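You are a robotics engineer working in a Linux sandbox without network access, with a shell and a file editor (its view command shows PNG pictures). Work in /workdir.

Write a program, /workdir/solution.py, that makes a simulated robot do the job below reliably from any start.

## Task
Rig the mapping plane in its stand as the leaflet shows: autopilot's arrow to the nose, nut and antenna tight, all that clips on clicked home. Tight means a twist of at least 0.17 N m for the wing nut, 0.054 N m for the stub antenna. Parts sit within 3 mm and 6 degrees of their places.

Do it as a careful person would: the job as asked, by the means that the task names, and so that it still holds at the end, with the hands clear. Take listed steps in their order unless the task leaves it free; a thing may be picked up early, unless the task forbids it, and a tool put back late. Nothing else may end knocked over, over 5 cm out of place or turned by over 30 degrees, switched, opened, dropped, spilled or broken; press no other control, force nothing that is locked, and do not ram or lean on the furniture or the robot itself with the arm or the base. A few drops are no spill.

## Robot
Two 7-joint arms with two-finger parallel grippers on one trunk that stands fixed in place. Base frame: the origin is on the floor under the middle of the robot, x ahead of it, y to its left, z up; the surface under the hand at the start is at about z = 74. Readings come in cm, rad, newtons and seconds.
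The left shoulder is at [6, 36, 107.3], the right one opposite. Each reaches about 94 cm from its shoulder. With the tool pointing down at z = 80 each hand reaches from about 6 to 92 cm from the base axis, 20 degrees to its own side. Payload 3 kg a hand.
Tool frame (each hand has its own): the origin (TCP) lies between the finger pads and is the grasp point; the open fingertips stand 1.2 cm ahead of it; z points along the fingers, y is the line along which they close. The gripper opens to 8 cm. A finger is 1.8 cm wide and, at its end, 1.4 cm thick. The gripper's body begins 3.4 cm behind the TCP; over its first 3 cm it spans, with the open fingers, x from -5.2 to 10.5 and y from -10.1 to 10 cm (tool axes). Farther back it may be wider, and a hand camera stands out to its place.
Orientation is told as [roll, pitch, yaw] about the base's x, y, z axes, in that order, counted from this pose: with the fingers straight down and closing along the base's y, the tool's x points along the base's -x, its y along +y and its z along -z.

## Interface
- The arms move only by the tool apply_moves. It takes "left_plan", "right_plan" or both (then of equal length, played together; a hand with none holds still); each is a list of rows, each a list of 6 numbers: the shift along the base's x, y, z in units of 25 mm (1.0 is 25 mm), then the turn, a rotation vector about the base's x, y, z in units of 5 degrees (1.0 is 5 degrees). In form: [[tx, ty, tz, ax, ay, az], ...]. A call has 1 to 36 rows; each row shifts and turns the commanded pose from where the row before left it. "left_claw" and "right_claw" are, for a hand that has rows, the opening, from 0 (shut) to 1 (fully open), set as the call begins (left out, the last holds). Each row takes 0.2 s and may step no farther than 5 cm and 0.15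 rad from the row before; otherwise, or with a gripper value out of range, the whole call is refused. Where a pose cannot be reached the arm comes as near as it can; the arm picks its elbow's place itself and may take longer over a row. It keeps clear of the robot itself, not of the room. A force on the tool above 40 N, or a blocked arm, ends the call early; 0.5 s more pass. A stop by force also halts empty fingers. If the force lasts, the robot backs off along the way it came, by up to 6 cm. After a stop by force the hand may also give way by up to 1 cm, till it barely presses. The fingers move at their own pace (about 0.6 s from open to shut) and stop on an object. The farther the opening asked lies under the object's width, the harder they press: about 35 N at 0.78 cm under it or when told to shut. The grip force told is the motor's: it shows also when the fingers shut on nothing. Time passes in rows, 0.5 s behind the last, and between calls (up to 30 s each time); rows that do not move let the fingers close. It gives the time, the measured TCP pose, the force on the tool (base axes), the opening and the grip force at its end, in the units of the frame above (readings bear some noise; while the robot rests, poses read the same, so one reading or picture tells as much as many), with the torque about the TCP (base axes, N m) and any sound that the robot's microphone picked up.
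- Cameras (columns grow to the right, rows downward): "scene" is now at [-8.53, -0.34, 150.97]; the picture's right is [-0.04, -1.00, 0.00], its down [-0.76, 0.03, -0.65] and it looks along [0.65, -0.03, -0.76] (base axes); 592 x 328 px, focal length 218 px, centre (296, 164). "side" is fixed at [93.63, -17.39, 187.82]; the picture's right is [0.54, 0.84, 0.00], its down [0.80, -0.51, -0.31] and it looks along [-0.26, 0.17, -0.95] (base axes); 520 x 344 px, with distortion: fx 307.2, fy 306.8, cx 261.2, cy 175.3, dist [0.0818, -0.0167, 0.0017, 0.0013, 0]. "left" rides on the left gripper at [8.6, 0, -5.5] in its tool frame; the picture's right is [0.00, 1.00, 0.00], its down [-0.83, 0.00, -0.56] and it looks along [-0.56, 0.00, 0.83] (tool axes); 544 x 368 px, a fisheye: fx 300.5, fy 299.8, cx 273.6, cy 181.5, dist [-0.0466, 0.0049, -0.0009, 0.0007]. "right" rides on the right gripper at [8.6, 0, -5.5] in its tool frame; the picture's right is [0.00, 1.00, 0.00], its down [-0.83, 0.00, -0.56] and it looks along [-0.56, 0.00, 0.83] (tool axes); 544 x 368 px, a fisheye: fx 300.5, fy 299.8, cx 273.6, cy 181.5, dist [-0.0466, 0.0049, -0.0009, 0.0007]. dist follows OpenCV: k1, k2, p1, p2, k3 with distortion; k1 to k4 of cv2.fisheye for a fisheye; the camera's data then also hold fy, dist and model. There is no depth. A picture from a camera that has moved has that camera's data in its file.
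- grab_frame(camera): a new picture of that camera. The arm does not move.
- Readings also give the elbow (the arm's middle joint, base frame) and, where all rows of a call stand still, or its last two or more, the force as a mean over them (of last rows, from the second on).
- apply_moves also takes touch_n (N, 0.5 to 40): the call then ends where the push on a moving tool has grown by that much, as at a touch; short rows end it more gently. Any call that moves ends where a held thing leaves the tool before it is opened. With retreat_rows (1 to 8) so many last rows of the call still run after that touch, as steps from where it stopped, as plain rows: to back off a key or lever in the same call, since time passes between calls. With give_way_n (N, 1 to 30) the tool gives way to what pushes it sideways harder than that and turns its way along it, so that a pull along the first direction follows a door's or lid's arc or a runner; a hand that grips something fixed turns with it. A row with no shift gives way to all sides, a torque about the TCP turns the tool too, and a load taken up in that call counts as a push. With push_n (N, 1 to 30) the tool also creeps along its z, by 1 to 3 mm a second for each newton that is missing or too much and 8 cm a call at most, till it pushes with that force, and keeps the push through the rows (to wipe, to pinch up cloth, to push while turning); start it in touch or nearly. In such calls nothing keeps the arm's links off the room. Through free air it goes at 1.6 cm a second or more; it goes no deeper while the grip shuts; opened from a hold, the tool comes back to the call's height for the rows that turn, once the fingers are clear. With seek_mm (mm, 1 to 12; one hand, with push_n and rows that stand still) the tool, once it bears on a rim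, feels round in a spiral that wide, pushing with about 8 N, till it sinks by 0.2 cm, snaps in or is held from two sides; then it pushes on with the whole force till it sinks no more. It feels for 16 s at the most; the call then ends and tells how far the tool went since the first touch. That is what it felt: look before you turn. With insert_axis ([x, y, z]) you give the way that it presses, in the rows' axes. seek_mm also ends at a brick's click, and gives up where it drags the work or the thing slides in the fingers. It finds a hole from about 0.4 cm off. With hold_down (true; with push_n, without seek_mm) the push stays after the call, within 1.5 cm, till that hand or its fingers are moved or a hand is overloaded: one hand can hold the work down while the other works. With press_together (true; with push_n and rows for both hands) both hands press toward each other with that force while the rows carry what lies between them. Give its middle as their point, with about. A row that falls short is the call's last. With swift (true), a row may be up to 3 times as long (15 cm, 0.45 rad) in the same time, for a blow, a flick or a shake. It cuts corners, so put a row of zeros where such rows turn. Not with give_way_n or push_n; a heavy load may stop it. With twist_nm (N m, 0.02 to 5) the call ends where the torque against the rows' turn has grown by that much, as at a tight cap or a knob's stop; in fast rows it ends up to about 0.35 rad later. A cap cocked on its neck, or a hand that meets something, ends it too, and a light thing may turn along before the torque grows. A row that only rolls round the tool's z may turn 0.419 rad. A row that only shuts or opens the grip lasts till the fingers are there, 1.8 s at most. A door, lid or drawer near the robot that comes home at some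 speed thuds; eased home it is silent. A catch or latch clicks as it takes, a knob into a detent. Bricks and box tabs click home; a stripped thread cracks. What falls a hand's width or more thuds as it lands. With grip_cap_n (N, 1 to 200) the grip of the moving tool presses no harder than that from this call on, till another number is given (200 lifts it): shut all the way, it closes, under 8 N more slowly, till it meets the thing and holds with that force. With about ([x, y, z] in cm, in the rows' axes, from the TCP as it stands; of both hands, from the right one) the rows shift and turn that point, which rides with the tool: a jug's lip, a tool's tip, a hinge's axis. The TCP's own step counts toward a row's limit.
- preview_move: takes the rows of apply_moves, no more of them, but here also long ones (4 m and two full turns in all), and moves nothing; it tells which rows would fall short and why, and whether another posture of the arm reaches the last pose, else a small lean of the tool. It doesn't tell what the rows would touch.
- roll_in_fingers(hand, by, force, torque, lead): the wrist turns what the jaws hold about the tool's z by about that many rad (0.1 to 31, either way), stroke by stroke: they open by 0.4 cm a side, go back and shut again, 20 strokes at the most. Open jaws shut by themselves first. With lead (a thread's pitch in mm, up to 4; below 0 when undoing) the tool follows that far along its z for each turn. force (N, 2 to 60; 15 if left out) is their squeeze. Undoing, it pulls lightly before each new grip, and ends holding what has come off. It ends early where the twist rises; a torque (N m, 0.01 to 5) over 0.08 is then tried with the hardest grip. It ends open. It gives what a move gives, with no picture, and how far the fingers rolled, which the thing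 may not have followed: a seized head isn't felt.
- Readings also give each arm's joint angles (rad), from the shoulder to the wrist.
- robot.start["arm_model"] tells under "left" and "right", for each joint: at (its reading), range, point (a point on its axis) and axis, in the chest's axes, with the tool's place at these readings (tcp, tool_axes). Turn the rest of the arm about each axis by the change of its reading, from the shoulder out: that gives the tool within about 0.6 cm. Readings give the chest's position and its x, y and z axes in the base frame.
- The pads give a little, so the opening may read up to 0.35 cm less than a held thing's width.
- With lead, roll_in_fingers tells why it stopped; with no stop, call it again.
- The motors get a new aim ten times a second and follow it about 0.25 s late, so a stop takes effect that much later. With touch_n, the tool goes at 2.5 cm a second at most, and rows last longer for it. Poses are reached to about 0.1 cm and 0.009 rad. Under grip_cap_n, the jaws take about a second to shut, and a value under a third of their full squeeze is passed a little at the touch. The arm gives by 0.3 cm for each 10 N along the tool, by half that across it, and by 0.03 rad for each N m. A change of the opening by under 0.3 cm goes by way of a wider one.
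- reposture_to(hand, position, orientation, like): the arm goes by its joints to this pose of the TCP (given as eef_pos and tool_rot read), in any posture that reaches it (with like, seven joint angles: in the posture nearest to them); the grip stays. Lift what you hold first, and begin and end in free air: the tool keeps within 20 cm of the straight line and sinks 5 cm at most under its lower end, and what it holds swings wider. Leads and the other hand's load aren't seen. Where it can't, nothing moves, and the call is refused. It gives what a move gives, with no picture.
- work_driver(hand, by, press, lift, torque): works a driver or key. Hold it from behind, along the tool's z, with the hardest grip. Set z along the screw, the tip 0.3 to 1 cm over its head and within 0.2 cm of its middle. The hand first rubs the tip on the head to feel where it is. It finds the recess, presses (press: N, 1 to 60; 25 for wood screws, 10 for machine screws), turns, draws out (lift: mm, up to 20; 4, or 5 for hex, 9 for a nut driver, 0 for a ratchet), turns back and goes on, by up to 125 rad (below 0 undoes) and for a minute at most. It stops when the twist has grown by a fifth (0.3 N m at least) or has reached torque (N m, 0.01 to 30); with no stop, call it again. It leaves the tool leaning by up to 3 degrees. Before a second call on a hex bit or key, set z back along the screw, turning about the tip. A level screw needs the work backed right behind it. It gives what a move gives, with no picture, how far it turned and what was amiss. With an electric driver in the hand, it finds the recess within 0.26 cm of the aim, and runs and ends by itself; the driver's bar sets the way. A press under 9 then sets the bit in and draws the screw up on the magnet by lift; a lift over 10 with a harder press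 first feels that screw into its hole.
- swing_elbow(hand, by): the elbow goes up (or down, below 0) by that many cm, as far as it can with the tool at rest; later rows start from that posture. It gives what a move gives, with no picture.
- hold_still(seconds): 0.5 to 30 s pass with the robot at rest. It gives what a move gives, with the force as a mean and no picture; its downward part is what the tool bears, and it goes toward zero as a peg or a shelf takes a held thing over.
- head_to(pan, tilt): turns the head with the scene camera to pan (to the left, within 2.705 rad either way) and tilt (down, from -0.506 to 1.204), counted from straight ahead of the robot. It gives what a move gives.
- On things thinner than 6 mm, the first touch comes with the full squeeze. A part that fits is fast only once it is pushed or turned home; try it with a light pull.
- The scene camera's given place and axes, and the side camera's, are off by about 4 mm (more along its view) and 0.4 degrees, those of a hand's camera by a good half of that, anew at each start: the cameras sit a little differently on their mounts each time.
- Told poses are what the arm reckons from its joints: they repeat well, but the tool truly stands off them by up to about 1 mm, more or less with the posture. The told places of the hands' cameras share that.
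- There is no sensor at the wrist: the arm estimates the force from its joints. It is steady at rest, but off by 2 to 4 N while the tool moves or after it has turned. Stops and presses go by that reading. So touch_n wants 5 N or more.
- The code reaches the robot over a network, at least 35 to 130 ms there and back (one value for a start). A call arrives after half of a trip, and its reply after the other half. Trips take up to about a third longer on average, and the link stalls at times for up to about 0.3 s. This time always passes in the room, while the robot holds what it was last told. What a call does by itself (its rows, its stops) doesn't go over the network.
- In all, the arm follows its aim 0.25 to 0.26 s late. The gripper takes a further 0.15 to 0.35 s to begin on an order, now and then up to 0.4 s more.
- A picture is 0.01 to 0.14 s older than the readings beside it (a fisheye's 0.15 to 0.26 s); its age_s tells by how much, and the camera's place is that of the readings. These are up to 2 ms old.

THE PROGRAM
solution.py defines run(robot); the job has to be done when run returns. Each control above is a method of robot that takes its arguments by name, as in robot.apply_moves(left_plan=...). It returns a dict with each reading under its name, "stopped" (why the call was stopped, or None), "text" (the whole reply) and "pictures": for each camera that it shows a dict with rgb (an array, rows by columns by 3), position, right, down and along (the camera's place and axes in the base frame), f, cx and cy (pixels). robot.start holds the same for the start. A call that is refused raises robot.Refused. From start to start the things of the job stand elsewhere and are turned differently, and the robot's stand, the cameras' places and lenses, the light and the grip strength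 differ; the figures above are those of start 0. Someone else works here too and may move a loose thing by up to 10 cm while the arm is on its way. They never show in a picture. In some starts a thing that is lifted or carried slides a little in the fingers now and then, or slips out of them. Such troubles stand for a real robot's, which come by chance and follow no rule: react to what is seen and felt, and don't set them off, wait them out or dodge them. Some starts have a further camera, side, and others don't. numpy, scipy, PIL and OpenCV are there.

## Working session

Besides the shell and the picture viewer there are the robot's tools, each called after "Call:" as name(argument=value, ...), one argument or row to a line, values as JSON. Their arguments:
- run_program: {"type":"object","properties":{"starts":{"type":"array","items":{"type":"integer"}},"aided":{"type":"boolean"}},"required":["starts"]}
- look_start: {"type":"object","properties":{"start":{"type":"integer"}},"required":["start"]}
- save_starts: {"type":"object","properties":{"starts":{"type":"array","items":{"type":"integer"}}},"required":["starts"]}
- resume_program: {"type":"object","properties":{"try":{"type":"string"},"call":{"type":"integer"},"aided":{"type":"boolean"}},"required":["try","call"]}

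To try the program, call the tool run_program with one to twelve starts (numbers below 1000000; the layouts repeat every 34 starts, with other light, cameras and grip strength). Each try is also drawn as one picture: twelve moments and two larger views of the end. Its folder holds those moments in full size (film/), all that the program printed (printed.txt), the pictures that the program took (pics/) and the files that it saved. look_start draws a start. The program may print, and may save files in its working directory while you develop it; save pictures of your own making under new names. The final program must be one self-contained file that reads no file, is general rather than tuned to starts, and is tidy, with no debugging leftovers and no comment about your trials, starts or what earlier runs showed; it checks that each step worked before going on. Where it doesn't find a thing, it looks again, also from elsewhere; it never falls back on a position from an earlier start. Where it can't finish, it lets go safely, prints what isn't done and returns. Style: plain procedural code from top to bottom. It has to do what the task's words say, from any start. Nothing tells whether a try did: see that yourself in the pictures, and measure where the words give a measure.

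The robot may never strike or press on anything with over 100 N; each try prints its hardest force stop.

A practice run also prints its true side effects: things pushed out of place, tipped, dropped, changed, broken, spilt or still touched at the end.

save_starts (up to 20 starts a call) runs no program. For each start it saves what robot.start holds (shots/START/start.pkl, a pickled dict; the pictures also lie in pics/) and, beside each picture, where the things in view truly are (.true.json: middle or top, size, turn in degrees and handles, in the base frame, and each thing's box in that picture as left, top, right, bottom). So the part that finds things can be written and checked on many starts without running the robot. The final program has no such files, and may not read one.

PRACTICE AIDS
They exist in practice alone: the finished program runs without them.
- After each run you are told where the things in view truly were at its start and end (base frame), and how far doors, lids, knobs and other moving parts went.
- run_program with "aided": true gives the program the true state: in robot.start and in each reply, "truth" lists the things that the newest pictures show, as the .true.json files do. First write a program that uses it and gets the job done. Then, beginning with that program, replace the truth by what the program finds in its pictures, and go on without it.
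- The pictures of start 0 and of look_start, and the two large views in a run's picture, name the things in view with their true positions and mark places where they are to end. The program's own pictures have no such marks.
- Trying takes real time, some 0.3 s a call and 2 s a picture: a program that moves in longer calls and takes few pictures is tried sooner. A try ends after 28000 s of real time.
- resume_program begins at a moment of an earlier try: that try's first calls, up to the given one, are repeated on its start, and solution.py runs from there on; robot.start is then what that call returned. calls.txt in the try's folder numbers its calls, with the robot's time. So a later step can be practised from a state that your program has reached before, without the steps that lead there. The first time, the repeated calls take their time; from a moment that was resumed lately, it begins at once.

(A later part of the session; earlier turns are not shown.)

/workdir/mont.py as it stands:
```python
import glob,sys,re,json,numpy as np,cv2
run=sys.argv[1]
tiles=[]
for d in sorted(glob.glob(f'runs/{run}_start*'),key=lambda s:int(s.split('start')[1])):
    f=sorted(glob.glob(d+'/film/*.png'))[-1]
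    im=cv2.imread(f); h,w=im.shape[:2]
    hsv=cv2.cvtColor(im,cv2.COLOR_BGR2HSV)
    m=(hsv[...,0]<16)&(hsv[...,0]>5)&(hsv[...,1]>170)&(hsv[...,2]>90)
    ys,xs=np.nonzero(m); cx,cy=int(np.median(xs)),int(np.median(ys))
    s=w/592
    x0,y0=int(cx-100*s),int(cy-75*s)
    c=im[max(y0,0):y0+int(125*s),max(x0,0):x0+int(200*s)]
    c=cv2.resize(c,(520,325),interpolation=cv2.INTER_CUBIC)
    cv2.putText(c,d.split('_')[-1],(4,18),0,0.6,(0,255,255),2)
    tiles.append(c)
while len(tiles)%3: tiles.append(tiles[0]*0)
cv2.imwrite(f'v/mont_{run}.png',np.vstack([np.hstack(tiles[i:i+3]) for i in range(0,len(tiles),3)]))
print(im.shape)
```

Call:
run_program(
  starts=[125,231,106,107,114,221,126,96,98,167,112,131],
)

```text
start 125: the program ran to its end; ended at 1293 s after 577 calls; force stops 0; side effects: none; picture: runs/036_start125/film.png
truly, at the start (base frame, cm): plane battery middle [70.6, 18.7, 75.7], turned -27.0 degrees; mapping camera middle [45.3, 44.6, 75.7], turned 26.0 degrees; autopilot middle [45.9, 34.4, 75.6], turned 42.0 degrees; red-banded wing middle [68.1, -33.2, 76.0], turned 178.0 degrees; wing servo middle [47.6, 26.5, 75.4], turned -165.0 degrees; green-banded wing middle [74.4, 49.0, 76.1], turned 15.0 degrees; wing servo middle [41.2, 18.7, 75.4], turned 140.0 degrees; wing clamp middle [79.3, 47.9, 74.4], turned 11.0 degrees; tailplane middle [83.6, -8.5, 74.4], turned -100.0 degrees; bay hatch middle [54.7, 24.3, 75.6], turned 174.0 degrees; gps puck middle [60.1, 45.6, 74.7], turned -91.0 degrees; wing nut middle [83.9, 21.8, 74.7], turned 145.0 degrees; tail fin middle [92.2, -18.9, 78.1], turned 162.0 degrees; stub antenna middle [61.1, -17.1, 77.0], turned 134.0 degrees; motor pod middle [50.7, -4.0, 75.7], turned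 -82.0 degrees; motor pod middle [50.4, -19.5, 75.7], turned -42.0 degrees
truly, at the end (base frame, cm): plane battery middle [49.8, 10.0, 80.1], turned -90.0 degrees; mapping camera middle [54.6, 10.0, 80.1], turned 90.0 degrees; autopilot middle [58.2, 10.0, 80.0], turned -90.0 degrees; red-banded wing middle [65.5, -4.2, 83.7], turned -90.0 degrees; wing servo middle [65.0, 26.5, 85.3], turned -90.0 degrees; green-banded wing middle [65.5, 24.3, 83.7], turned -90.0 degrees; wing servo middle [64.9, -6.4, 85.3], turned 90.0 degrees; wing clamp middle [65.5, 10.1, 84.2], turned -90.0 degrees; tailplane middle [81.5, 10.1, 82.4], turned -90.0 degrees; bay hatch middle [53.5, 10.0, 81.9], turned 90.0 degrees; gps puck middle [53.5, 10.0, 83.4], turned -99.0 degrees; wing nut middle [65.5, 10.0, 85.3], turned 49.0 degrees; tail fin middle [81.7, 10.0, 86.9], turned -90.0 degrees; stub antenna middle [73.3, 10.0, 85.8], turned 161.0 degrees; motor pod middle [63.2, 19.2, 85.6], turned -91.0 degrees; motor pod middle [63.1, 0.9, 85.6], turned -90.0 degrees
The plane is rigged.

start 231: the program ran to its end; ended at 1583 s after 622 calls; force stops 0; side effects: none; picture: runs/036_start231/film.png
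truly, at the start (base frame, cm): plane battery middle [57.4, 17.2, 75.7], turned -3.0 degrees; mapping camera middle [53.8, 27.1, 75.7], turned -88.0 degrees; autopilot middle [63.3, 9.8, 75.6], turned 48.0 degrees; red-banded wing middle [81.6, -38.4, 76.4], turned -104.0 degrees; wing servo middle [71.3, 32.5, 75.4], turned -82.0 degrees; green-banded wing middle [70.1, 41.6, 76.7], turned -177.0 degrees; wing servo middle [92.0, 33.2, 75.4], turned -104.0 degrees; wing clamp middle [80.7, -8.9, 74.4], turned 77.0 degrees; tailplane middle [92.4, -38.2, 74.4], turned 125.0 degrees; bay hatch middle [85.6, 16.7, 75.6], turned -130.0 degrees; gps puck middle [48.6, 21.9, 74.7], turned 162.0 degrees; wing nut middle [77.9, 31.7, 74.8], turned -90.0 degrees; tail fin middle [52.9, -41.9, 78.1], turned -103.0 degrees; stub antenna middle [88.9, -16.6, 77.0], turned -179.0 degrees; motor pod middle [61.8, -16.2, 75.7], turned -155.0 degrees; motor pod middle [59.7, -29.9, 75.7], turned -93.0 degrees
truly, at the end (base frame, cm): plane battery middle [54.7, 0.0, 80.1], turned -90.0 degrees; mapping camera middle [59.5, 0.0, 80.1], turned -90.0 degrees; autopilot middle [63.1, 0.0, 80.0], turned -90.0 degrees; red-banded wing middle [70.5, -14.3, 83.7], turned -90.0 degrees; wing servo middle [69.9, -16.5, 85.3], turned -90.0 degrees; green-banded wing middle [70.5, 14.2, 83.7], turned -90.0 degrees; wing servo middle [69.9, 16.5, 85.3], turned 90.0 degrees; wing clamp middle [70.5, 0.0, 84.2], turned 90.0 degrees; tailplane middle [86.4, -0.1, 82.4], turned -91.0 degrees; bay hatch middle [58.4, 0.0, 81.9], turned -90.0 degrees; gps puck middle [58.4, 0.0, 83.4], turned -178.0 degrees; wing nut middle [70.4, 0.0, 85.3], turned 176.0 degrees; tail fin middle [86.7,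 -0.1, 86.9], turned -90.0 degrees; stub antenna middle [78.2, 0.0, 85.8], turned 8.0 degrees; motor pod middle [68.1, 9.2, 85.6], turned -90.0 degrees; motor pod middle [68.2, -9.2, 85.6], turned -90.0 degrees
The plane is rigged.

start 106: the program ran to its end; ended at 1179 s after 521 calls; force stops 0; side effects: none; picture: runs/036_start106/film.png
truly, at the start (base frame, cm): plane battery middle [41.9, 16.4, 75.7], turned -50.0 degrees; mapping camera middle [38.6, 9.0, 75.7], turned -29.0 degrees; autopilot middle [45.6, 26.8, 75.6], turned -81.0 degrees; red-banded wing middle [61.1, -48.0, 75.5], turned 89.0 degrees; wing servo middle [39.9, 29.9, 75.4], turned 77.0 degrees; green-banded wing middle [44.6, 43.8, 76.7], turned -8.0 degrees; wing servo middle [38.4, 24.9, 75.4], turned 21.0 degrees; wing clamp middle [91.3, 31.9, 74.4], turned -96.0 degrees; tailplane middle [79.6, -38.3, 74.4], turned -57.0 degrees; bay hatch middle [78.2, 17.1, 75.6], turned 0.0 degrees; gps puck middle [49.2, 14.3, 74.7], turned -119.0 degrees; wing nut middle [68.4, 10.7, 74.7], turned 90.0 degrees; tail fin middle [52.2, -9.9, 78.1], turned 165.0 degrees; stub antenna middle [67.3, -7.2, 77.0], turned 149.0 degrees; motor pod middle [42.7, -11.3, 75.7], turned -94.0 degrees; motor pod middle [46.2, -29.6, 75.7], turned 41.0 degrees
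truly, at the end (base frame, cm): plane battery middle [44.8, 0.0, 80.1], turned -90.0 degrees; mapping camera middle [49.7, 0.1, 80.1], turned -90.0 degrees; autopilot middle [53.3, 0.1, 80.0], turned -90.0 degrees; red-banded wing middle [60.6, -14.2, 83.7], turned -90.0 degrees; wing servo middle [60.0, 16.5, 85.3], turned 90.0 degrees; green-banded wing middle [60.6, 14.3, 83.7], turned -90.0 degrees; wing servo middle [60.0, -16.4, 85.3], turned -90.0 degrees; wing clamp middle [60.6, 0.0, 84.2], turned -90.0 degrees; tailplane middle [76.6, 0.0, 82.4], turned -90.0 degrees; bay hatch middle [48.6, 0.1, 81.9], turned -90.0 degrees; gps puck middle [48.6, 0.1, 83.4], turned -147.0 degrees; wing nut middle [60.6, 0.0, 85.3], turned 41.0 degrees; tail fin middle [76.8, 0.0, 86.9], turned -90.0 degrees; stub antenna middle [68.4, 0.0, 85.8], turned 179.0 degrees; motor pod middle [58.2, 9.2, 85.6], turned -90.0 degrees; motor pod middle [58.2, -9.2, 85.6], turned -90.0 degrees
The plane is rigged.

start 107: the program ran to its end; ended at 1241 s after 591 calls; force stops 0; side effects: none; picture: runs/036_start107/film.png
truly, at the start (base frame, cm): plane battery middle [39.9, 30.3, 75.7], turned -53.0 degrees; mapping camera middle [34.0, 14.8, 75.7], turned -151.0 degrees; autopilot middle [36.4, 23.0, 75.6], turned 178.0 degrees; red-banded wing middle [45.1, -38.6, 76.0], turned -17.0 degrees; wing servo middle [54.9, 17.2, 75.4], turned 11.0 degrees; green-banded wing middle [42.2, 58.8, 76.0], turned -46.0 degrees; wing servo middle [55.0, 26.6, 75.4], turned -94.0 degrees; wing clamp middle [64.3, 17.2, 74.4], turned -146.0 degrees; tailplane middle [65.6, -29.8, 74.4], turned 81.0 degrees; bay hatch middle [64.8, 43.5, 75.6], turned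 -99.0 degrees; gps puck middle [42.4, 16.3, 74.7], turned -137.0 degrees; wing nut middle [42.5, 40.1, 74.7], turned 26.0 degrees; tail fin middle [81.0, -19.0, 78.1], turned -152.0 degrees; stub antenna middle [61.3, -3.0, 77.0], turned 8.0 degrees; motor pod middle [30.1, -8.2, 75.7], turned -116.0 degrees; motor pod middle [45.1, -17.6, 75.7], turned 131.0 degrees
truly, at the end (base frame, cm): plane battery middle [34.7, 5.1, 80.1], turned -90.0 degrees; mapping camera middle [39.6, 5.1, 80.1], turned 90.0 degrees; autopilot middle [43.2, 5.0, 80.0], turned -90.0 degrees; red-banded wing middle [50.5, -9.2, 83.7], turned -90.0 degrees; wing servo middle [49.9, -11.5, 85.3], turned -90.0 degrees; green-banded wing middle [50.5, 19.3, 83.7], turned -90.0 degrees; wing servo middle [50.0, 21.5, 85.3], turned -90.0 degrees; wing clamp middle [50.4, 5.0, 84.2], turned -90.0 degrees; tailplane middle [66.4, 5.0, 82.4], turned -90.0 degrees; bay hatch middle [38.4, 5.1, 81.9], turned -90.0 degrees; gps puck middle [38.4, 5.1, 83.4], turned -168.0 degrees; wing nut middle [50.4, 5.0, 85.3], turned -136.0 degrees; tail fin middle [66.7, 5.0, 86.9], turned -90.0 degrees; stub antenna middle [58.2, 5.0, 85.8], turned -16.0 degrees; motor pod middle [48.1, 14.3, 85.6], turned -90.0 degrees; motor pod middle [48.1, -4.2, 85.6], turned -89.0 degrees
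The plane is rigged.

start 114: the program ran to its end; ended at 1495 s after 643 calls; force stops 0; side effects: none; picture: runs/036_start114/film.png
truly, at the start (base frame, cm): plane battery middle [55.0, 14.1, 75.7], turned 59.0 degrees; mapping camera middle [45.8, 19.5, 75.7], turned 65.0 degrees; autopilot middle [52.4, 20.8, 75.6], turned 177.0 degrees; red-banded wing middle [53.2, -45.6, 75.4], turned 113.0 degrees; wing servo middle [44.0, 14.2, 75.4], turned 168.0 degrees; green-banded wing middle [56.4, 55.9, 76.2], turned -48.0 degrees; wing servo middle [74.1, 20.3, 75.4], turned -82.0 degrees; wing clamp middle [83.5, 29.5, 74.4], turned -35.0 degrees; tailplane middle [75.5, -36.1, 74.4], turned 110.0 degrees; bay hatch middle [70.1, 32.1, 75.6], turned -29.0 degrees; gps puck middle [42.3, 31.9, 74.7], turned -164.0 degrees; wing nut middle [77.2, 48.4, 74.7], turned 119.0 degrees; tail fin middle [72.9, -5.7, 78.1], turned 81.0 degrees; stub antenna middle [75.6, -10.0, 77.0], turned -164.0 degrees; motor pod middle [53.9, -8.6, 75.7], turned 3.0 degrees; motor pod middle [44.1, -22.6, 75.7], turned 36.0 degrees
truly, at the end (base frame, cm): plane battery middle [44.8, 4.9, 80.1], turned 90.0 degrees; mapping camera middle [49.6, 4.9, 80.1], turned 90.0 degrees; autopilot middle [53.2, 4.9, 80.0], turned -90.0 degrees; red-banded wing middle [60.5, -9.3, 83.7], turned -90.0 degrees; wing servo middle [59.9, -11.5, 85.3], turned 90.0 degrees; green-banded wing middle [60.6, 19.2, 83.7], turned -90.0 degrees; wing servo middle [60.0, 21.5, 85.3], turned -90.0 degrees; wing clamp middle [60.5, 5.0, 84.2], turned 90.0 degrees; tailplane middle [76.6, 4.9, 82.4], turned -90.0 degrees; bay hatch middle [48.6, 5.0, 81.9], turned 90.0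 degrees; gps puck middle [48.6, 5.0, 83.4], turned 173.0 degrees; wing nut middle [60.6, 5.0, 85.3], turned 75.0 degrees; tail fin middle [76.8, 4.9, 86.9], turned -90.0 degrees; stub antenna middle [68.4, 4.9, 85.8], turned -156.0 degrees; motor pod middle [58.2, 14.2, 85.6], turned -90.0 degrees; motor pod middle [58.2, -4.2, 85.6], turned -90.0 degrees
The plane is rigged.

start 221: the program ran to its end; ended at 1440 s after 660 calls; force stops 0; side effects: none; picture: runs/036_start221/film.png
truly, at the start (base frame, cm): plane battery middle [62.5, 21.0, 75.7], turned 141.0 degrees; mapping camera middle [71.3, 32.3, 75.7], turned 145.0 degrees; autopilot middle [76.7, 25.1, 75.6], turned -21.0 degrees; red-banded wing middle [76.2, -37.1, 76.7], turned -5.0 degrees; wing servo middle [75.2, 8.9, 75.4], turned 145.0 degrees; green-banded wing middle [87.5, 40.6, 75.1], turned 93.0 degrees; wing servo middle [57.7, 11.4, 75.4], turned -151.0 degrees; wing clamp middle [63.8, 29.7, 74.4], turned 8.0 degrees; tailplane middle [90.0, -18.4, 74.4], turned -96.0 degrees; bay hatch middle [85.0, 14.0, 75.6], turned 84.0 degrees; gps puck middle [53.0, 15.1, 74.7], turned -27.0 degrees; wing nut middle [87.6, 6.7, 74.7], turned -121.0 degrees; tail fin middle [78.4, -10.7, 78.1], turned 72.0 degrees; stub antenna middle [64.9, -51.1, 77.0], turned -11.0 degrees; motor pod middle [56.3, -12.4, 75.7], turned 13.0 degrees; motor pod middle [52.9, -26.6, 75.7], turned -121.0 degrees
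truly, at the end (base frame, cm): plane battery middle [54.8, 0.0, 80.1], turned 90.0 degrees; mapping camera middle [59.6, 0.0, 80.1], turned 90.0 degrees; autopilot middle [63.2, 0.1, 80.0], turned -90.0 degrees; red-banded wing middle [70.5, -14.2, 83.7], turned -90.0 degrees; wing servo middle [70.0, 16.6, 85.3], turned 90.0 degrees; green-banded wing middle [70.6, 14.3, 83.7], turned -90.0 degrees; wing servo middle [70.0, -16.4, 85.3], turned -90.0 degrees; wing clamp middle [70.5, 0.0, 84.2], turned -90.0 degrees; tailplane middle [86.5, 0.0, 82.4], turned -90.0 degrees; bay hatch middle [58.4, 0.1, 81.9], turned 90.0 degrees; gps puck middle [58.4, 0.1, 83.4], turned -24.0 degrees; wing nut middle [70.4, 0.0, 85.3], turned 149.0 degrees; tail fin middle [86.7, 0.0, 86.9], turned -90.0 degrees; stub antenna middle [78.2, 0.0, 85.8], turned -51.0 degrees; motor pod middle [68.2, -9.2, 85.6], turned -89.0 degrees; motor pod middle [68.2, 9.3, 85.6], turned -91.0 degrees
The plane is rigged.

start 126: the program ran to its end; ended at 1222 s after 558 calls; force stops 0; side effects: none; picture: runs/036_start126/film.png
truly, at the start (base frame, cm): plane battery middle [40.1, 25.7, 75.7], turned -4.0 degrees; mapping camera middle [43.9, 40.2, 75.7], turned -168.0 degrees; autopilot middle [39.8, 33.4, 75.6], turned 155.0 degrees; red-banded wing middle [50.1, -31.0, 76.7], turned -5.0 degrees; wing servo middle [53.6, 25.9, 75.4], turned 178.0 degrees; green-banded wing middle [60.2, 63.4, 76.0], turned 7.0 degrees; wing servo middle [48.9, 41.9, 75.4], turned -113.0 degrees; wing clamp middle [79.8, 45.6, 74.4], turned -7.0 degrees; tailplane middle [78.3, -9.6, 74.4], turned -87.0 degrees; bay hatch middle [73.0, 31.5, 75.6], turned 26.0 degrees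; gps puck middle [53.3, 31.9, 74.7], turned 26.0 degrees; wing nut middle [54.2, 45.9, 74.7], turned 68.0 degrees; tail fin middle [68.7, -12.5, 78.1], turned -94.0 degrees; stub antenna middle [71.9, -22.6, 77.0], turned 23.0 degrees; motor pod middle [41.2, 3.4, 75.7], turned 100.0 degrees; motor pod middle [56.3, -3.4, 75.7], turned 111.0 degrees
truly, at the end (base frame, cm): plane battery middle [44.7, 14.9, 80.1], turned 90.0 degrees; autopilot middle [53.1, 15.0, 80.0], turned -90.0 degrees; red-banded wing middle [60.5, 0.7, 83.7], turned -90.0 degrees; wing servo middle [59.9, -1.6, 85.3], turned 90.0 degrees; green-banded wing middle [60.4, 29.2, 83.7], turned -90.0 degrees; wing servo middle [59.7, 31.5, 85.3], turned -90.0 degrees; wing clamp middle [60.4, 15.0, 84.2], turned -90.0 degrees; tailplane middle [76.4, 14.9, 82.4], turned -90.0 degrees; bay hatch middle [48.4, 15.0, 81.9], turned 90.0 degrees; gps puck middle [48.4, 15.0, 83.4], turned 31.0 degrees; wing nut middle [60.4, 15.0, 85.3], turned -71.0 degrees; tail fin middle [76.7, 14.9, 86.9], turned -91.0 degrees; stub antenna middle [68.2, 15.0, 85.8], turned 11.0 degrees; motor pod middle [58.0, 24.2, 85.6], turned -90.0 degrees; motor pod middle [58.1, 5.8, 85.6], turned -90.0 degrees; winglet middle [60.3, -11.6, 86.7], turned -90.0 degrees
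The plane is rigged.

start 96: the program ran to its end; ended at 1191 s after 555 calls; force stops 0; side effects: none; picture: runs/036_start96/film.png
truly, at the start (base frame, cm): plane battery middle [48.2, 14.5, 75.7], turned -20.0 degrees; mapping camera middle [58.5, 23.1, 75.7], turned 64.0 degrees; autopilot middle [42.4, 26.2, 75.6], turned -157.0 degrees; red-banded wing middle [67.8, -54.6, 76.2], turned -60.0 degrees; wing servo middle [69.8, 25.1, 75.4], turned -120.0 degrees; green-banded wing middle [61.2, 39.8, 76.7], turned 160.0 degrees; wing servo middle [54.4, 1.6, 75.4], turned -105.0 degrees; wing clamp middle [76.7, 11.0, 74.4], turned -73.0 degrees; tailplane middle [84.6, -22.0, 74.4], turned 94.0 degrees; bay hatch middle [86.5, 36.0, 75.6], turned -107.0 degrees; gps puck middle [55.3, 7.2, 74.7], turned 56.0 degrees; wing nut middle [77.1, 24.5, 74.7], turned 112.0 degrees; tail fin middle [76.7, -13.9, 78.1], turned 97.0 degrees; stub antenna middle [74.9, -28.1, 77.0], turned 89.0 degrees; motor pod middle [53.6, -18.6, 75.7], turned -71.0 degrees; motor pod middle [46.9, -32.6, 75.7], turned -82.0 degrees
truly, at the end (base frame, cm): plane battery middle [49.7, -4.9, 80.1], turned 90.0 degrees; mapping camera middle [54.5, -5.0, 80.1], turned -91.0 degrees; autopilot middle [58.1, -4.9, 80.0], turned -90.0 degrees; red-banded wing middle [65.5, -19.2, 83.7], turned -90.0 degrees; wing servo middle [64.9, 11.5, 85.3], turned -91.0 degrees; green-banded wing middle [65.5, 9.3, 83.7], turned -90.0 degrees; wing servo middle [64.9, -21.5, 85.3], turned -90.0 degrees; wing clamp middle [65.5, -5.0, 84.2], turned -90.0 degrees; tailplane middle [81.4, -5.1, 82.4], turned -90.0 degrees; bay hatch middle [53.4, -5.0, 81.9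], turned -90.0 degrees; gps puck middle [53.4, -5.0, 83.4], turned 33.0 degrees; wing nut middle [65.4, -5.0, 85.3], turned 55.0 degrees; tail fin middle [81.7, -5.1, 86.9], turned -90.0 degrees; stub antenna middle [73.2, -5.0, 85.8], turned 84.0 degrees; motor pod middle [63.1, 4.2, 85.6], turned -90.0 degrees; motor pod middle [63.1, -14.2, 85.6], turned -90.0 degrees
The plane is rigged.

start 98: the program ran to its end; ended at 1213 s after 534 calls; force stops 0; side effects: none; picture: runs/036_start98/film.png
truly, at the start (base frame, cm): plane battery middle [47.9, 14.6, 75.7], turned -92.0 degrees; mapping camera middle [37.7, 13.3, 75.7], turned -3.0 degrees; autopilot middle [48.6, 41.1, 75.6], turned 75.0 degrees; red-banded wing middle [53.8, -44.0, 76.7], turned -2.0 degrees; wing servo middle [47.0, -9.9, 75.4], turned 106.0 degrees; green-banded wing middle [57.5, 32.3, 76.7], turned -1.0 degrees; wing servo middle [37.2, 20.3, 75.4], turned 100.0 degrees; wing clamp middle [48.5, 5.7, 74.4], turned 112.0 degrees; tailplane middle [86.0, -36.4, 74.4], turned -168.0 degrees; bay hatch middle [78.6, 10.3, 75.6], turned 13.0 degrees; gps puck middle [39.7, 29.0, 74.7], turned 36.0 degrees; wing nut middle [70.8, 5.8, 74.8], turned -11.0 degrees; tail fin middle [54.0, -59.3, 78.1], turned 175.0 degrees; stub antenna middle [77.2, -19.9, 77.0], turned 61.0 degrees; motor pod middle [50.5, -18.1, 75.7], turned 174.0 degrees; motor pod middle [47.0, -30.7, 75.7], turned -90.0 degrees
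truly, at the end (base frame, cm): plane battery middle [44.9, -5.0, 80.1], turned -90.0 degrees; mapping camera middle [49.7, -5.0, 80.1], turned -90.0 degrees; autopilot middle [53.2, -4.9, 80.0], turned -90.0 degrees; red-banded wing middle [60.6, -19.3, 83.7], turned -90.0 degrees; wing servo middle [60.0, -21.5, 85.3], turned 90.0 degrees; green-banded wing middle [60.6, 9.2, 83.7], turned -90.0 degrees; wing servo middle [60.0, 11.5, 85.3], turned 90.0 degrees; wing clamp middle [60.6, -5.0, 84.2], turned 90.0 degrees; tailplane middle [76.5, -5.1, 82.4], turned -90.0 degrees; bay hatch middle [48.6, -5.0, 81.9], turned 89.0 degrees; gps puck middle [48.6, -5.0, 83.4], turned -4.0 degrees; wing nut middle [60.6, -5.0, 85.3], turned -68.0 degrees; tail fin middle [76.8, -5.1, 86.9], turned -90.0 degrees; stub antenna middle [68.4, -5.1, 85.8], turned 76.0 degrees; motor pod middle [58.2, 4.2, 85.6], turned -91.0 degrees; motor pod middle [58.2, -14.2, 85.6], turned -90.0 degrees
The plane is rigged.

start 167: the program ran to its end; ended at 1126 s after 535 calls; force stops 0; side effects: none; picture: runs/036_start167/film.png
truly, at the start (base frame, cm): plane battery middle [33.9, 23.9, 75.7], turned -48.0 degrees; mapping camera middle [37.8, 14.0, 75.7], turned 134.0 degrees; autopilot middle [42.5, 21.7, 75.6], turned -154.0 degrees; red-banded wing middle [61.0, -36.0, 76.7], turned -4.0 degrees; wing servo middle [26.5, 26.0, 75.4], turned 120.0 degrees; green-banded wing middle [33.2, 48.2, 76.7], turned -140.0 degrees; wing servo middle [62.6, 17.2, 75.4], turned 96.0 degrees; wing clamp middle [61.4, 26.9, 74.4], turned 142.0 degrees; tailplane middle [64.2, -22.9, 74.4], turned -175.0 degrees; bay hatch middle [83.2, 30.4, 75.6], turned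 -73.0 degrees; gps puck middle [31.6, 37.2, 74.7], turned 59.0 degrees; wing nut middle [70.3, 19.9, 74.7], turned 126.0 degrees; tail fin middle [58.8, -5.0, 78.1], turned 95.0 degrees; stub antenna middle [35.8, -47.4, 77.0], turned 107.0 degrees; motor pod middle [35.3, -11.7, 75.7], turned -177.0 degrees; motor pod middle [33.0, -28.3, 75.7], turned 91.0 degrees
truly, at the end (base frame, cm): plane battery middle [34.8, 5.0, 80.1], turned -90.0 degrees; mapping camera middle [39.6, 5.1, 80.1], turned 90.0 degrees; autopilot middle [43.2, 5.1, 80.0], turned -90.0 degrees; red-banded wing middle [50.5, -9.2, 83.7], turned -90.0 degrees; wing servo middle [49.9, -11.5, 85.3], turned 90.0 degrees; green-banded wing middle [50.7, 19.3, 83.7], turned -91.0 degrees; wing servo middle [50.1, 21.5, 85.3], turned 89.0 degrees; wing clamp middle [50.5, 5.0, 84.2], turned -91.0 degrees; tailplane middle [66.5, 4.9, 82.4], turned -90.0 degrees; bay hatch middle [38.5, 5.0, 81.9], turned -90.0 degrees; gps puck middle [38.5, 5.0, 83.4], turned 52.0 degrees; wing nut middle [50.5, 5.0, 85.3], turned 33.0 degrees; tail fin middle [66.7, 4.9, 86.9], turned -91.0 degrees; stub antenna middle [58.3, 4.9, 85.8], turned 142.0 degrees; motor pod middle [48.3, 14.2, 85.6], turned -90.0 degrees; motor pod middle [48.2, -4.2, 85.6], turned -90.0 degrees
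The plane is rigged.

start 112: the program ran to its end; ended at 1311 s after 599 calls; force stops 0; side effects: none; picture: runs/036_start112/film.png
truly, at the start (base frame, cm): plane battery middle [42.8, 21.4, 75.7], turned 10.0 degrees; mapping camera middle [40.2, 30.2, 75.7], turned 63.0 degrees; autopilot middle [33.0, 35.2, 75.6], turned 15.0 degrees; red-banded wing middle [56.5, -40.3, 76.6], turned -6.0 degrees; wing servo middle [28.0, 21.3, 75.4], turned -46.0 degrees; green-banded wing middle [54.3, 54.3, 76.4], turned -165.0 degrees; wing servo middle [70.6, 35.4, 75.4], turned -174.0 degrees; wing clamp middle [58.3, 29.7, 74.4], turned 153.0 degrees; tailplane middle [75.7, -26.8, 74.4], turned -159.0 degrees; bay hatch middle [60.5, 17.3, 75.6], turned -92.0 degrees; gps puck middle [37.9, 12.2, 74.7], turned -126.0 degrees; wing nut middle [68.9, 26.8, 74.7], turned -31.0 degrees; tail fin middle [53.9, -26.5, 78.1], turned -159.0 degrees; stub antenna middle [63.7, -4.3, 77.0], turned -134.0 degrees; motor pod middle [41.8, -8.1, 75.7], turned 117.0 degrees; motor pod middle [41.4, -24.8, 75.7], turned -148.0 degrees
truly, at the end (base frame, cm): plane battery middle [34.8, 5.0, 80.1], turned 90.0 degrees; mapping camera middle [39.6, 5.0, 80.1], turned 90.0 degrees; autopilot middle [43.3, 5.0, 80.0], turned -90.0 degrees; red-banded wing middle [50.6, -9.3, 83.7], turned -90.0 degrees; wing servo middle [50.0, -11.5, 85.3], turned -90.0 degrees; green-banded wing middle [50.5, 19.2, 83.7], turned -90.0 degrees; wing servo middle [49.9, 21.5, 85.3], turned 90.0 degrees; wing clamp middle [50.5, 5.0, 84.2], turned -90.0 degrees; tailplane middle [66.6, 5.0, 82.4], turned -90.0 degrees; bay hatch middle [38.6, 5.0, 81.9],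 turned -90.0 degrees; gps puck middle [38.6, 5.0, 83.4], turned -60.0 degrees; wing nut middle [50.6, 5.0, 85.3], turned -77.0 degrees; tail fin middle [66.8, 5.0, 86.9], turned -90.0 degrees; stub antenna middle [58.4, 5.0, 85.8], turned -130.0 degrees; motor pod middle [48.1, 14.2, 85.6], turned -90.0 degrees; motor pod middle [48.2, -4.2, 85.6], turned -90.0 degrees
The plane is rigged.

start 131: the program ran to its end; ended at 1338 s after 593 calls; force stops 0; side effects: none; picture: runs/036_start131/film.png
truly, at the start (base frame, cm): plane battery middle [55.5, 4.8, 75.7], turned 178.0 degrees; mapping camera middle [41.5, 14.1, 75.7], turned -38.0 degrees; autopilot middle [45.6, 20.7, 75.6], turned 23.0 degrees; red-banded wing middle [79.0, -45.2, 75.8], turned -99.0 degrees; wing servo middle [65.8, 20.9, 75.4], turned -38.0 degrees; green-banded wing middle [53.2, 44.4, 76.5], turned -142.0 degrees; wing servo middle [71.0, 36.6, 75.4], turned 143.0 degrees; wing clamp middle [77.5, 9.1, 74.4], turned -22.0 degrees; tailplane middle [84.2, -35.2, 74.4], turned -134.0 degrees; bay hatch middle [82.5, 33.8, 75.6], turned 25.0 degrees; gps puck middle [49.9, 7.0, 74.7], turned 37.0 degrees; tail fin middle [60.3, -37.4, 78.1], turned -140.0 degrees; stub antenna middle [51.5, -24.9, 77.0], turned -103.0 degrees; motor pod middle [42.9, -15.4, 75.7], turned 164.0 degrees; motor pod middle [38.4, -28.8, 75.7], turned -178.0 degrees; winglet middle [75.7, -12.2, 76.7], turned -73.0 degrees
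truly, at the end (base frame, cm): plane battery middle [44.9, -5.0, 80.1], turned 90.0 degrees; mapping camera middle [49.7, -5.0, 80.1], turned -90.0 degrees; autopilot middle [53.3, -5.0, 80.0], turned -90.0 degrees; red-banded wing middle [60.6, -19.2, 83.7], turned -90.0 degrees; wing servo middle [60.0, -21.5, 85.3], turned -90.0 degrees; green-banded wing middle [60.7, 9.3, 83.7], turned -90.0 degrees; wing servo middle [60.1, 11.5, 85.3], turned 90.0 degrees; wing clamp middle [60.6, -5.0, 84.2], turned -90.0 degrees; tailplane middle [76.5, -5.0, 82.4], turned -90.0 degrees; bay hatch middle [48.6, -4.9, 81.9], turned -90.0 degrees; gps puck middle [48.6, -4.9, 83.4], turned -2.0 degrees; wing nut middle [60.6, -5.0, 85.3], turned 45.0 degrees; tail fin middle [76.8, -5.0, 86.9], turned -90.0 degrees; stub antenna middle [68.4, -5.0, 85.8], turned -153.0 degrees; motor pod middle [58.3, 4.3, 85.6], turned -90.0 degrees; motor pod middle [58.2, -14.2, 85.6], turned -89.0 degrees
The plane is rigged.
```

```bash
cd /workdir && cp solution.py final_036.py && python mont.py 036; echo; python pat.py 036; echo; python anom.py 036; cat sheet.py; cat pat.py; cat anom.py
```

```text
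(400, 640, 3)

start96 ............2..3.......2..4..7.2..4..7...4..7...10...4.5..2...2..4..8...4..7...4.5...4.5...4..9.2..4.5...4.5...4.5...4.5...4..7.2..4..7...4..3RRR4R2...4..7.2..4..7.2..4..7.2..4..7...4..7...4..7...4..7...4..7...4..3RR4R2.
start98 ............2..4..7.2..4..7.2..4..7.2..4.5.....2..4.5.......4..7...4..7.2..4.5.2..4.5...4..7......4.5.2..4..7...3....4.....4..7.2..4..3RRR4R4R2.2..4..7...4..7.2..4..7.2..4..7.2..4..7.2..4..7...4..7...4..7...4..3RR4R4R2.
tart106 ............2..4..7...4..7...4..7.2..4.5...4..7.2..4..7.2..10...4.5...4..7....2..4.5...4.5...4..7.2..4..7...4..3RRR4R2...4..7...4.5.2..4..7.2..4.5...4..7.2..4..7...4..7...4..7...4..7.2..6..7.2..4..3RR4R4R2.
tart107 ............2..4..7.2..3..3.......4..7...4..7.2..4.5.......4..6.8.2..4..7.2..4.7..........4.5.......4.5...4..7...4.5.2..4.5...4.5...4..7.2..4..7...4.5...4..4RRR4R2...4..7...4..7...4..7......4..7...4..7.2..4..7...4..7...4..7...4..3RR4R2.
tart112 ............2..4..7.2..4..7...7.........4.5.....2..5.7.4......4..7...4..7.2..4..7.2..3.........4.5...4..7...4.5...4.5.2..4.5...4.5...4.5...4..7.2..4..7...4..3RRR4R2...4..7.2..4..7.2..4..7...4..7...4..7.2..4..7...4..7...4..7...4..3RR4R2.
tart114 ............2..4.5.......4..7...4..7...4..7...4.5.......9....3...2..4.......3..6.........6.2......2..4.5.......6.5.......4..7...4..7...4..10...4.5...4.5.2..4.5...4..7.2..4..7...4..3RRR4R2...4..7.2..4..7...4..7.2..4..7...4..7.2..4..7...4..7.2..4..7.2..4..3RR4R2.
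tart125 ............2..4.5...4..7...4..7...4..7.2..4..8...4.5...4..7...4..7.2..4.5..2.....4.5.2..4.5...4.5.2..4..7.2..4..7...4..3RRR4R2...4..7.2..4.5...4..7.2..4..7...4..7...4..8.2..4..7.2..4.5.2..3.....3..2..4..7.2..4.5...4..7.2..4..3RR4R4R2.
tart126 ............2..4..7.2..4..7...4..7.2..4.5.3......4..7...4..7.2..9.2..4.5.......4..7.2..4.5...4.5.2..4.5...4..7.2..9.........4..7...4.5...4..3RRR4R2...4..7...4..7...4..7.2..4..7.2..4..7.2..4..7.2..4..7.2..4..7...4..3R4R2.
tart131 ............2..3........3.4..7.2..4..7...4..7...4.5.....2..4..7...4..7...4.5...4..7........2....4....2........2........2....2..4.5...4..7.....2...2..4..7...4..3RRR4R2...4..7...4..7.2..4..7...4..7.2..4..7.2..4..7...6..7...4..7.2..4.5.2..4..3R4R2.
tart167 ............2..4..7...4.5...4..7.3..4..7.2..4.5.......6.5...4..8...4..7...4.5...4.5...4..7.2..4.5...4.5...4..7.2..4..7...4..3RRR4R2...4..7.4..4..7.2..4..7.2..4..7.4..4..7.2..4..8...4..7...4..7...4.5...4..3RR4R2.
tart221 ............2..4..7...4..7...4.5...4..7.2..4.5...4.5.3..10.2..4.5...4.5......3.4.5.......4..7...4..8...4.5...4.5...4..7....2..4.5...4.5...4..7.2..4..7...4..3RRR4R2...4..7.2..4..7...4.5...4.3.7...4....2.....4..7.2..4..10.5.3..4..7.2..4..7.3..4..8...5..7...4..3RR4R2.
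tart231 ............2..4..7...4..7.2..3......3.2..4.5.......4..7.2..4.5...4.5...10.2..4..8...4..7...4..7....2..4.5...4.5...4.5...4..7...4.3.7.2..4..3RRR4R2...4..7...4.5...4..8...4..7.2..4..7.2..4..7.2..4..7.3.........11...4.5...4..5.2..6.5...4..7...4..3RR4R2.

start96 14 40.7 [0, 2, 1] 3 [1, 1, 1, 1] 035_right.png [[45, 6, 85], [57, 15, 101]]
start96 38 221.1 [7, 1, 1] 10 [1, 1, 4, 5] 148_right.png [[76, -21, 84], [74, -27, 93]]
start96 51 312.4 [1, 4, 1] 8 [1, 1, 4, 1] 202_left.png [[44, -5, 91], [44, -5, 93]]
start96 69 420.8 [1, 4, 1] 9 [2, 1, 4, 5] 278_left.png [[56, 4, 95], [56, 4, 98]]
start98 80 487.8 [7, 1, 1] 3 [1, 1, 1, 4] 316_right.png [[83, -57, 83], [85, -52, 101]]
start98 84 516.7 [1, 1, 1] 4 [1, 1, 1, 1] 329_right.png [[84, -48, 91], [73, -37, 92]]
tart106 43 269.5 [7, 2, 1] 10 [1, 1, 4, 5] 183_left.png [[81, 39, 82], [75, 41, 91]]
tart106 124 966.8 [7, 2, 1] 6 [1, 7, 2, 1] 527_left.png [[67, 34, 88], [65, 0, 101]]
tart106 126 981.0 [1, 6, 1] 7 [2, 1, 4, 1] 537_left.png [[68, 0, 96], [68, 0, 100]]
tart107 19 71.4 [7, 2, 1] 3 [1, 3, 1, 1] 059_right.png [[38, 8, 86], [43, 15, 101]]
tart107 21 83.4 [1, 3, 1] 3 [1, 1, 1, 1] 066_right.png [[29, 23, 101], [29, 7, 101]]
tart107 46 236.8 [1, 1, 1] 4 [1, 6, 8, 2] 166_left.png [[56, 45, 85], [30, -5, 97]]
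tart107 48 254.0 [1, 4, 1] 6 [8, 2, 1, 4] 176_left.png [[30, 5, 92], [30, 5, 92]]
tart107 49 267.4 [4, 1, 6] 8 [2, 1, 4, 1] 186_left.png [[30, 5, 92], [30, 5, 95]]
tart107 57 322.9 [7, 2, 1] 4 [7, 1, 1, 1] 221_left.png [[60, 24, 83], [72, 22, 91]]
tart107 58 331.7 [2, 1, 4] 7 [1, 1, 1, 1] 230_left.png [[72, 22, 91], [72, 22, 91]]
tart112 24 113.0 [7, 1, 1] 7 [1, 1, 1, 1] 090_left.png [[31, 42, 88], [42, 35, 101]]
tart112 41 222.4 [1, 2, 1] 5 [7, 4, 1, 1] 151_left.png [[75, 41, 80], [74, 43, 96]]
tart112 42 234.7 [2, 1, 5] 7 [4, 1, 1, 1] 160_left.png [[74, 43, 96], [74, 43, 93]]
tart112 43 246.2 [1, 5, 7] 4 [1, 1, 1, 1] 166_left.png [[74, 43, 93], [85, 44, 91]]
tart112 64 392.1 [7, 2, 1] 3 [1, 1, 1, 1] 252_left.png [[56, 26, 86], [67, 29, 101]]
tart114 45 231.7 [1, 1, 1] 9 [1, 1, 1, 3] 165_left.png [[66, 25, 86], [62, 2, 101]]
tart114 49 259.3 [1, 1, 1] 3 [1, 1, 2, 1] 177_left.png [[67, 23, 96], [56, 34, 96]]
tart114 54 319.1 [1, 2, 1] 4 [1, 1, 1, 1] 196_right.png [[43, 17, 84], [65, 23, 101]]
tart114 61 387.8 [1, 1, 1] 3 [1, 6, 1, 1] 215_right.png [[56, 12, 96], [58, 26, 95]]
tart114 63 399.2 [1, 3, 1] 6 [1, 1, 1, 1] 224_right.png [[58, 26, 87], [65, 23, 101]]
tart114 72 470.4 [1, 1, 1] 6 [2, 1, 1, 1] 249_right.png [[57, 25, 89], [65, 23, 101]]
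tart114 89 598.5 [1, 1, 1] 6 [5, 1, 1, 1] 305_left.png [[74, 39, 96], [83, 43, 87]]
tart114 90 607.8 [1, 1, 6] 5 [1, 1, 1, 1] 311_left.png [[83, 43, 87], [83, 43, 83]]
tart114 109 738.7 [1, 4, 1] 10 [1, 1, 4, 5] 385_left.png [[69, 14, 95], [69, 14, 98]]
tart125 35 183.0 [1, 4, 1] 8 [1, 1, 4, 5] 137_left.png [[48, 10, 93], [48, 10, 96]]
tart125 113 870.8 [1, 4, 1] 8 [2, 1, 4, 1] 472_left.png [[57, 37, 96], [57, 37, 100]]
tart125 125 964.5 [5, 2, 1] 3 [1, 1, 1, 1] 522_left.png [[41, -19, 82], [59, -16, 101]]
tart125 130 992.2 [1, 1, 1] 3 [1, 2, 1, 4] 536_left.png [[51, 2, 97], [40, -10, 97]]
tart126 31 165.3 [1, 4, 5] 3 [1, 1, 1, 1] 123_left.png [[43, -15, 93], [57, -16, 91]]
tart126 47 291.7 [7, 2, 1] 9 [2, 1, 4, 5] 194_right.png [[70, -8, 84], [67, -6, 93]]
tart126 80 531.6 [7, 2, 1] 9 [1, 1, 1, 1] 335_left.png [[79, 37, 83], [86, 40, 101]]
tart131 14 38.7 [0, 2, 1] 3 [1, 1, 1, 1] 032_left.png [[63, 2, 87], [65, 5, 101]]
tart131 22 79.6 [1, 1, 1] 3 [4, 1, 7, 2] 054_left.png [[55, 21, 95], [55, 21, 85]]
tart131 74 416.9 [1, 1, 1] 4 [1, 1, 1, 2] 266_left.png [[55, 33, 89], [94, 22, 105]]
tart131 156 1129.3 [7, 1, 1] 6 [1, 7, 1, 1] 573_right.png [[77, -43, 82], [77, -15, 97]]
tart131 158 1144.8 [1, 6, 1] 7 [1, 1, 4, 1] 583_right.png [[77, -15, 92], [77, -15, 95]]
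tart167 26 115.5 [4, 1, 7] 3 [1, 4, 1, 7] 095_right.png [[31, 5, 94], [46, 14, 95]]
tart167 41 217.0 [1, 1, 1] 6 [5, 1, 1, 4] 160_left.png [[79, 29, 84], [81, 30, 91]]
tart167 42 225.8 [1, 1, 6] 5 [1, 1, 4, 1] 166_left.png [[81, 30, 91], [81, 30, 88]]
tart167 47 261.9 [1, 4, 1] 8 [1, 1, 4, 1] 190_left.png [[47, 5, 92], [47, 5, 94]]
tart167 94 734.8 [4, 1, 7] 4 [1, 4, 1, 7] 398_right.png [[59, 21, 99], [19, 21, 94]]
tart167 109 837.5 [4, 1, 7] 4 [1, 4, 1, 7] 465_left.png [[56, -4, 101], [60, 40, 95]]
tart167 118 892.6 [1, 4, 1] 8 [1, 1, 4, 1] 504_right.png [[42, -22, 96], [41, -22, 99]]
tart221 39 263.8 [1, 4, 5] 3 [1, 10, 2, 1] 153_right.png [[83, -57, 90], [85, -10, 94]]
tart221 41 281.3 [5, 3, 1] 10 [2, 1, 4, 5] 167_right.png [[85, -10, 86], [79, -7, 95]]
tart221 55 375.8 [1, 1, 1] 3 [4, 5, 1, 1] 217_left.png [[70, 7, 97], [70, 7, 87]]
tart221 71 474.0 [1, 4, 1] 8 [1, 1, 4, 5] 281_left.png [[53, 5, 94], [53, 5, 98]]
tart221 127 994.6 [5, 1, 1] 4 [3, 7, 1, 1] 513_right.png [[61, -31, 85], [78, 9, 100]]
tart221 128 998.0 [1, 1, 4] 3 [7, 1, 1, 4] 517_right.png [[78, 9, 100], [78, 9, 95]]
tart221 132 1032.5 [7, 1, 1] 4 [1, 1, 1, 2] 534_right.png [[57, -35, 85], [71, -40, 101]]
tart221 148 1145.0 [1, 4, 1] 10 [5, 3, 1, 4] 593_left.png [[80, 27, 94], [78, 55, 93]]
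tart221 149 1153.4 [4, 1, 10] 5 [3, 1, 4, 1] 599_left.png [[78, 55, 93], [78, 56, 89]]
tart221 150 1164.5 [1, 10, 5] 3 [1, 4, 1, 7] 605_left.png [[78, 56, 89], [62, 49, 95]]
tart221 160 1223.6 [4, 1, 7] 3 [1, 4, 1, 8] 647_right.png [[63, -27, 102], [55, -53, 97]]
tart221 164 1267.3 [1, 4, 1] 8 [1, 1, 5, 1] 665_right.png [[86, 5, 98], [86, 5, 100]]
tart221 167 1290.0 [8, 1, 1] 5 [1, 7, 1, 1] 677_right.png [[69, -56, 94], [87, -5, 106]]
tart221 169 1303.5 [1, 5, 1] 7 [1, 1, 4, 1] 687_right.png [[91, 0, 101], [91, 0, 105]]
tart231 24 108.3 [7, 2, 1] 3 [1, 1, 1, 1] 085_right.png [[67, 7, 89], [72, 10, 101]]
tart231 30 145.7 [1, 1, 1] 3 [2, 1, 4, 5] 102_right.png [[54, 17, 91], [65, 5, 91]]
tart231 54 374.9 [5, 1, 1] 10 [2, 1, 4, 1] 208_right.png [[74, -17, 82], [77, -23, 91]]
tart231 59 411.9 [1, 4, 1] 8 [1, 1, 4, 1] 231_left.png [[47, 0, 91], [47, 0, 93]]
tart231 92 737.2 [7, 1, 1] 4 [3, 7, 2, 1] 359_right.png [[49, -54, 84], [63, -10, 101]]
tart231 93 741.5 [1, 1, 4] 3 [7, 2, 1, 4] 363_right.png [[63, -10, 101], [63, 0, 96]]
tart231 113 1066.0 [1, 4, 1] 8 [1, 1, 4, 1] 461_left.png [[59, -17, 89], [59, -17, 93]]
tart231 134 1232.0 [4, 1, 7] 3 [1, 1, 1, 1] 547_right.png [[62, -27, 100], [93, -38, 101]]
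tart231 143 1300.7 [1, 1, 1] 11 [1, 1, 4, 5] 578_right.png [[80, -35, 82], [71, -32, 91]]
tart231 150 1367.2 [5, 1, 1] 4 [1, 5, 2, 1] 603_right.png [[52, -57, 88], [76, 3, 103]]
tart231 152 1380.9 [1, 4, 1] 5 [2, 1, 6, 5] 611_right.png [[86, 4, 98], [86, 4, 100]]
tart231 155 1405.7 [5, 2, 1] 6 [5, 1, 1, 4] 624_right.png [[62, -44, 89], [50, -37, 95]]
tart231 156 1414.7 [2, 1, 6] 5 [1, 1, 4, 1] 630_right.png [[50, -37, 95], [50, -37, 92]]
import sys,glob,cv2,numpy as np
import os; RUN=os.environ.get('RUN','026'); out=sys.argv[1]; rows=[]
for spec in sys.argv[2:]:
    s,ks=spec.split(':')
    pics=[p for p in sorted(glob.glob(f'runs/{RUN}_start{s}/pics/*.png'),key=lambda p:int(p.split('/')[-1].split('_')[0])) if not p.split('/')[-1].startswith('000')]
    row=[]
    for k in map(int,ks.split(',')):
        im=cv2.resize(cv2.imread(pics[k]),(380,257),interpolation=cv2.INTER_AREA)
        cv2.putText(im,f'{s}:{k}',(4,18),0,0.6,(0,255,255),2); row.append(im)
    while len(row)<5: row.append(row[0]*0)
    rows.append(np.hstack(row))
cv2.imwrite(f'v/{out}.png',np.vstack(rows))
import sys,glob,re
for d in sorted(glob.glob(f'runs/{sys.argv[1]}_start*'),key=lambda s:int(s.split('start')[1])):
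    L=[l.split() for l in open(d+'/calls.txt')]
    s=''.join({'apply_moves':'m','grab_frame':'g','reposture_to':'','roll_in_fingers':'R'}.get(l[3],'?') for l in L)
    print(d[-7:],re.sub(r'm+',lambda m:str(len(m[0])) if len(m[0])>1 else '',s).replace('g','.'))
    extra=[' '.join(l) for l in L if len(l)>4]
    if extra: print('   ',extra[:20])
import sys,glob,re,cv2,json,numpy as np
rows=[]
for d in sorted(glob.glob(f'runs/{sys.argv[1]}_start*'),key=lambda s:int(s.split('start')[1])):
    L=[l.split() for l in open(d+'/calls.txt')]
    pics=[p for p in sorted(glob.glob(d+'/pics/*.png'),key=lambda p:int(p.split('/')[-1].split('_')[0])) if not p.split('/')[-1].startswith('000')]
    gaps=[];n=0;T=[]
    for l in L:
        if l[3]=='grab_frame': gaps.append(n); n=0; T.append(l[1])
        elif l[3]=='apply_moves': n+=1
        elif l[3]=='roll_in_fingers': n+=100
    assert len(gaps)==len(pics),(d,len(gaps),len(pics))
    for k,g in enumerate(gaps):
        ok = g in (0,1,2) or g>100 or (g==4 and (gaps[k+1:k+2]==[5] or (gaps[k+1:k+2]==[1] and gaps[k+2]>=7))) or (g==5 and gaps[k-1]==4) or (g==7 and gaps[k-2]==4)
        if not ok:
            P=[json.load(open(p[:-3]+'json'))['position'] for p in pics[k-1:k+1]]
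            print(d[-7:],k,T[k],gaps[k-3:k],g,gaps[k+1:k+5],pics[k].split('/')[-1],np.round(P).astype(int).tolist())
```

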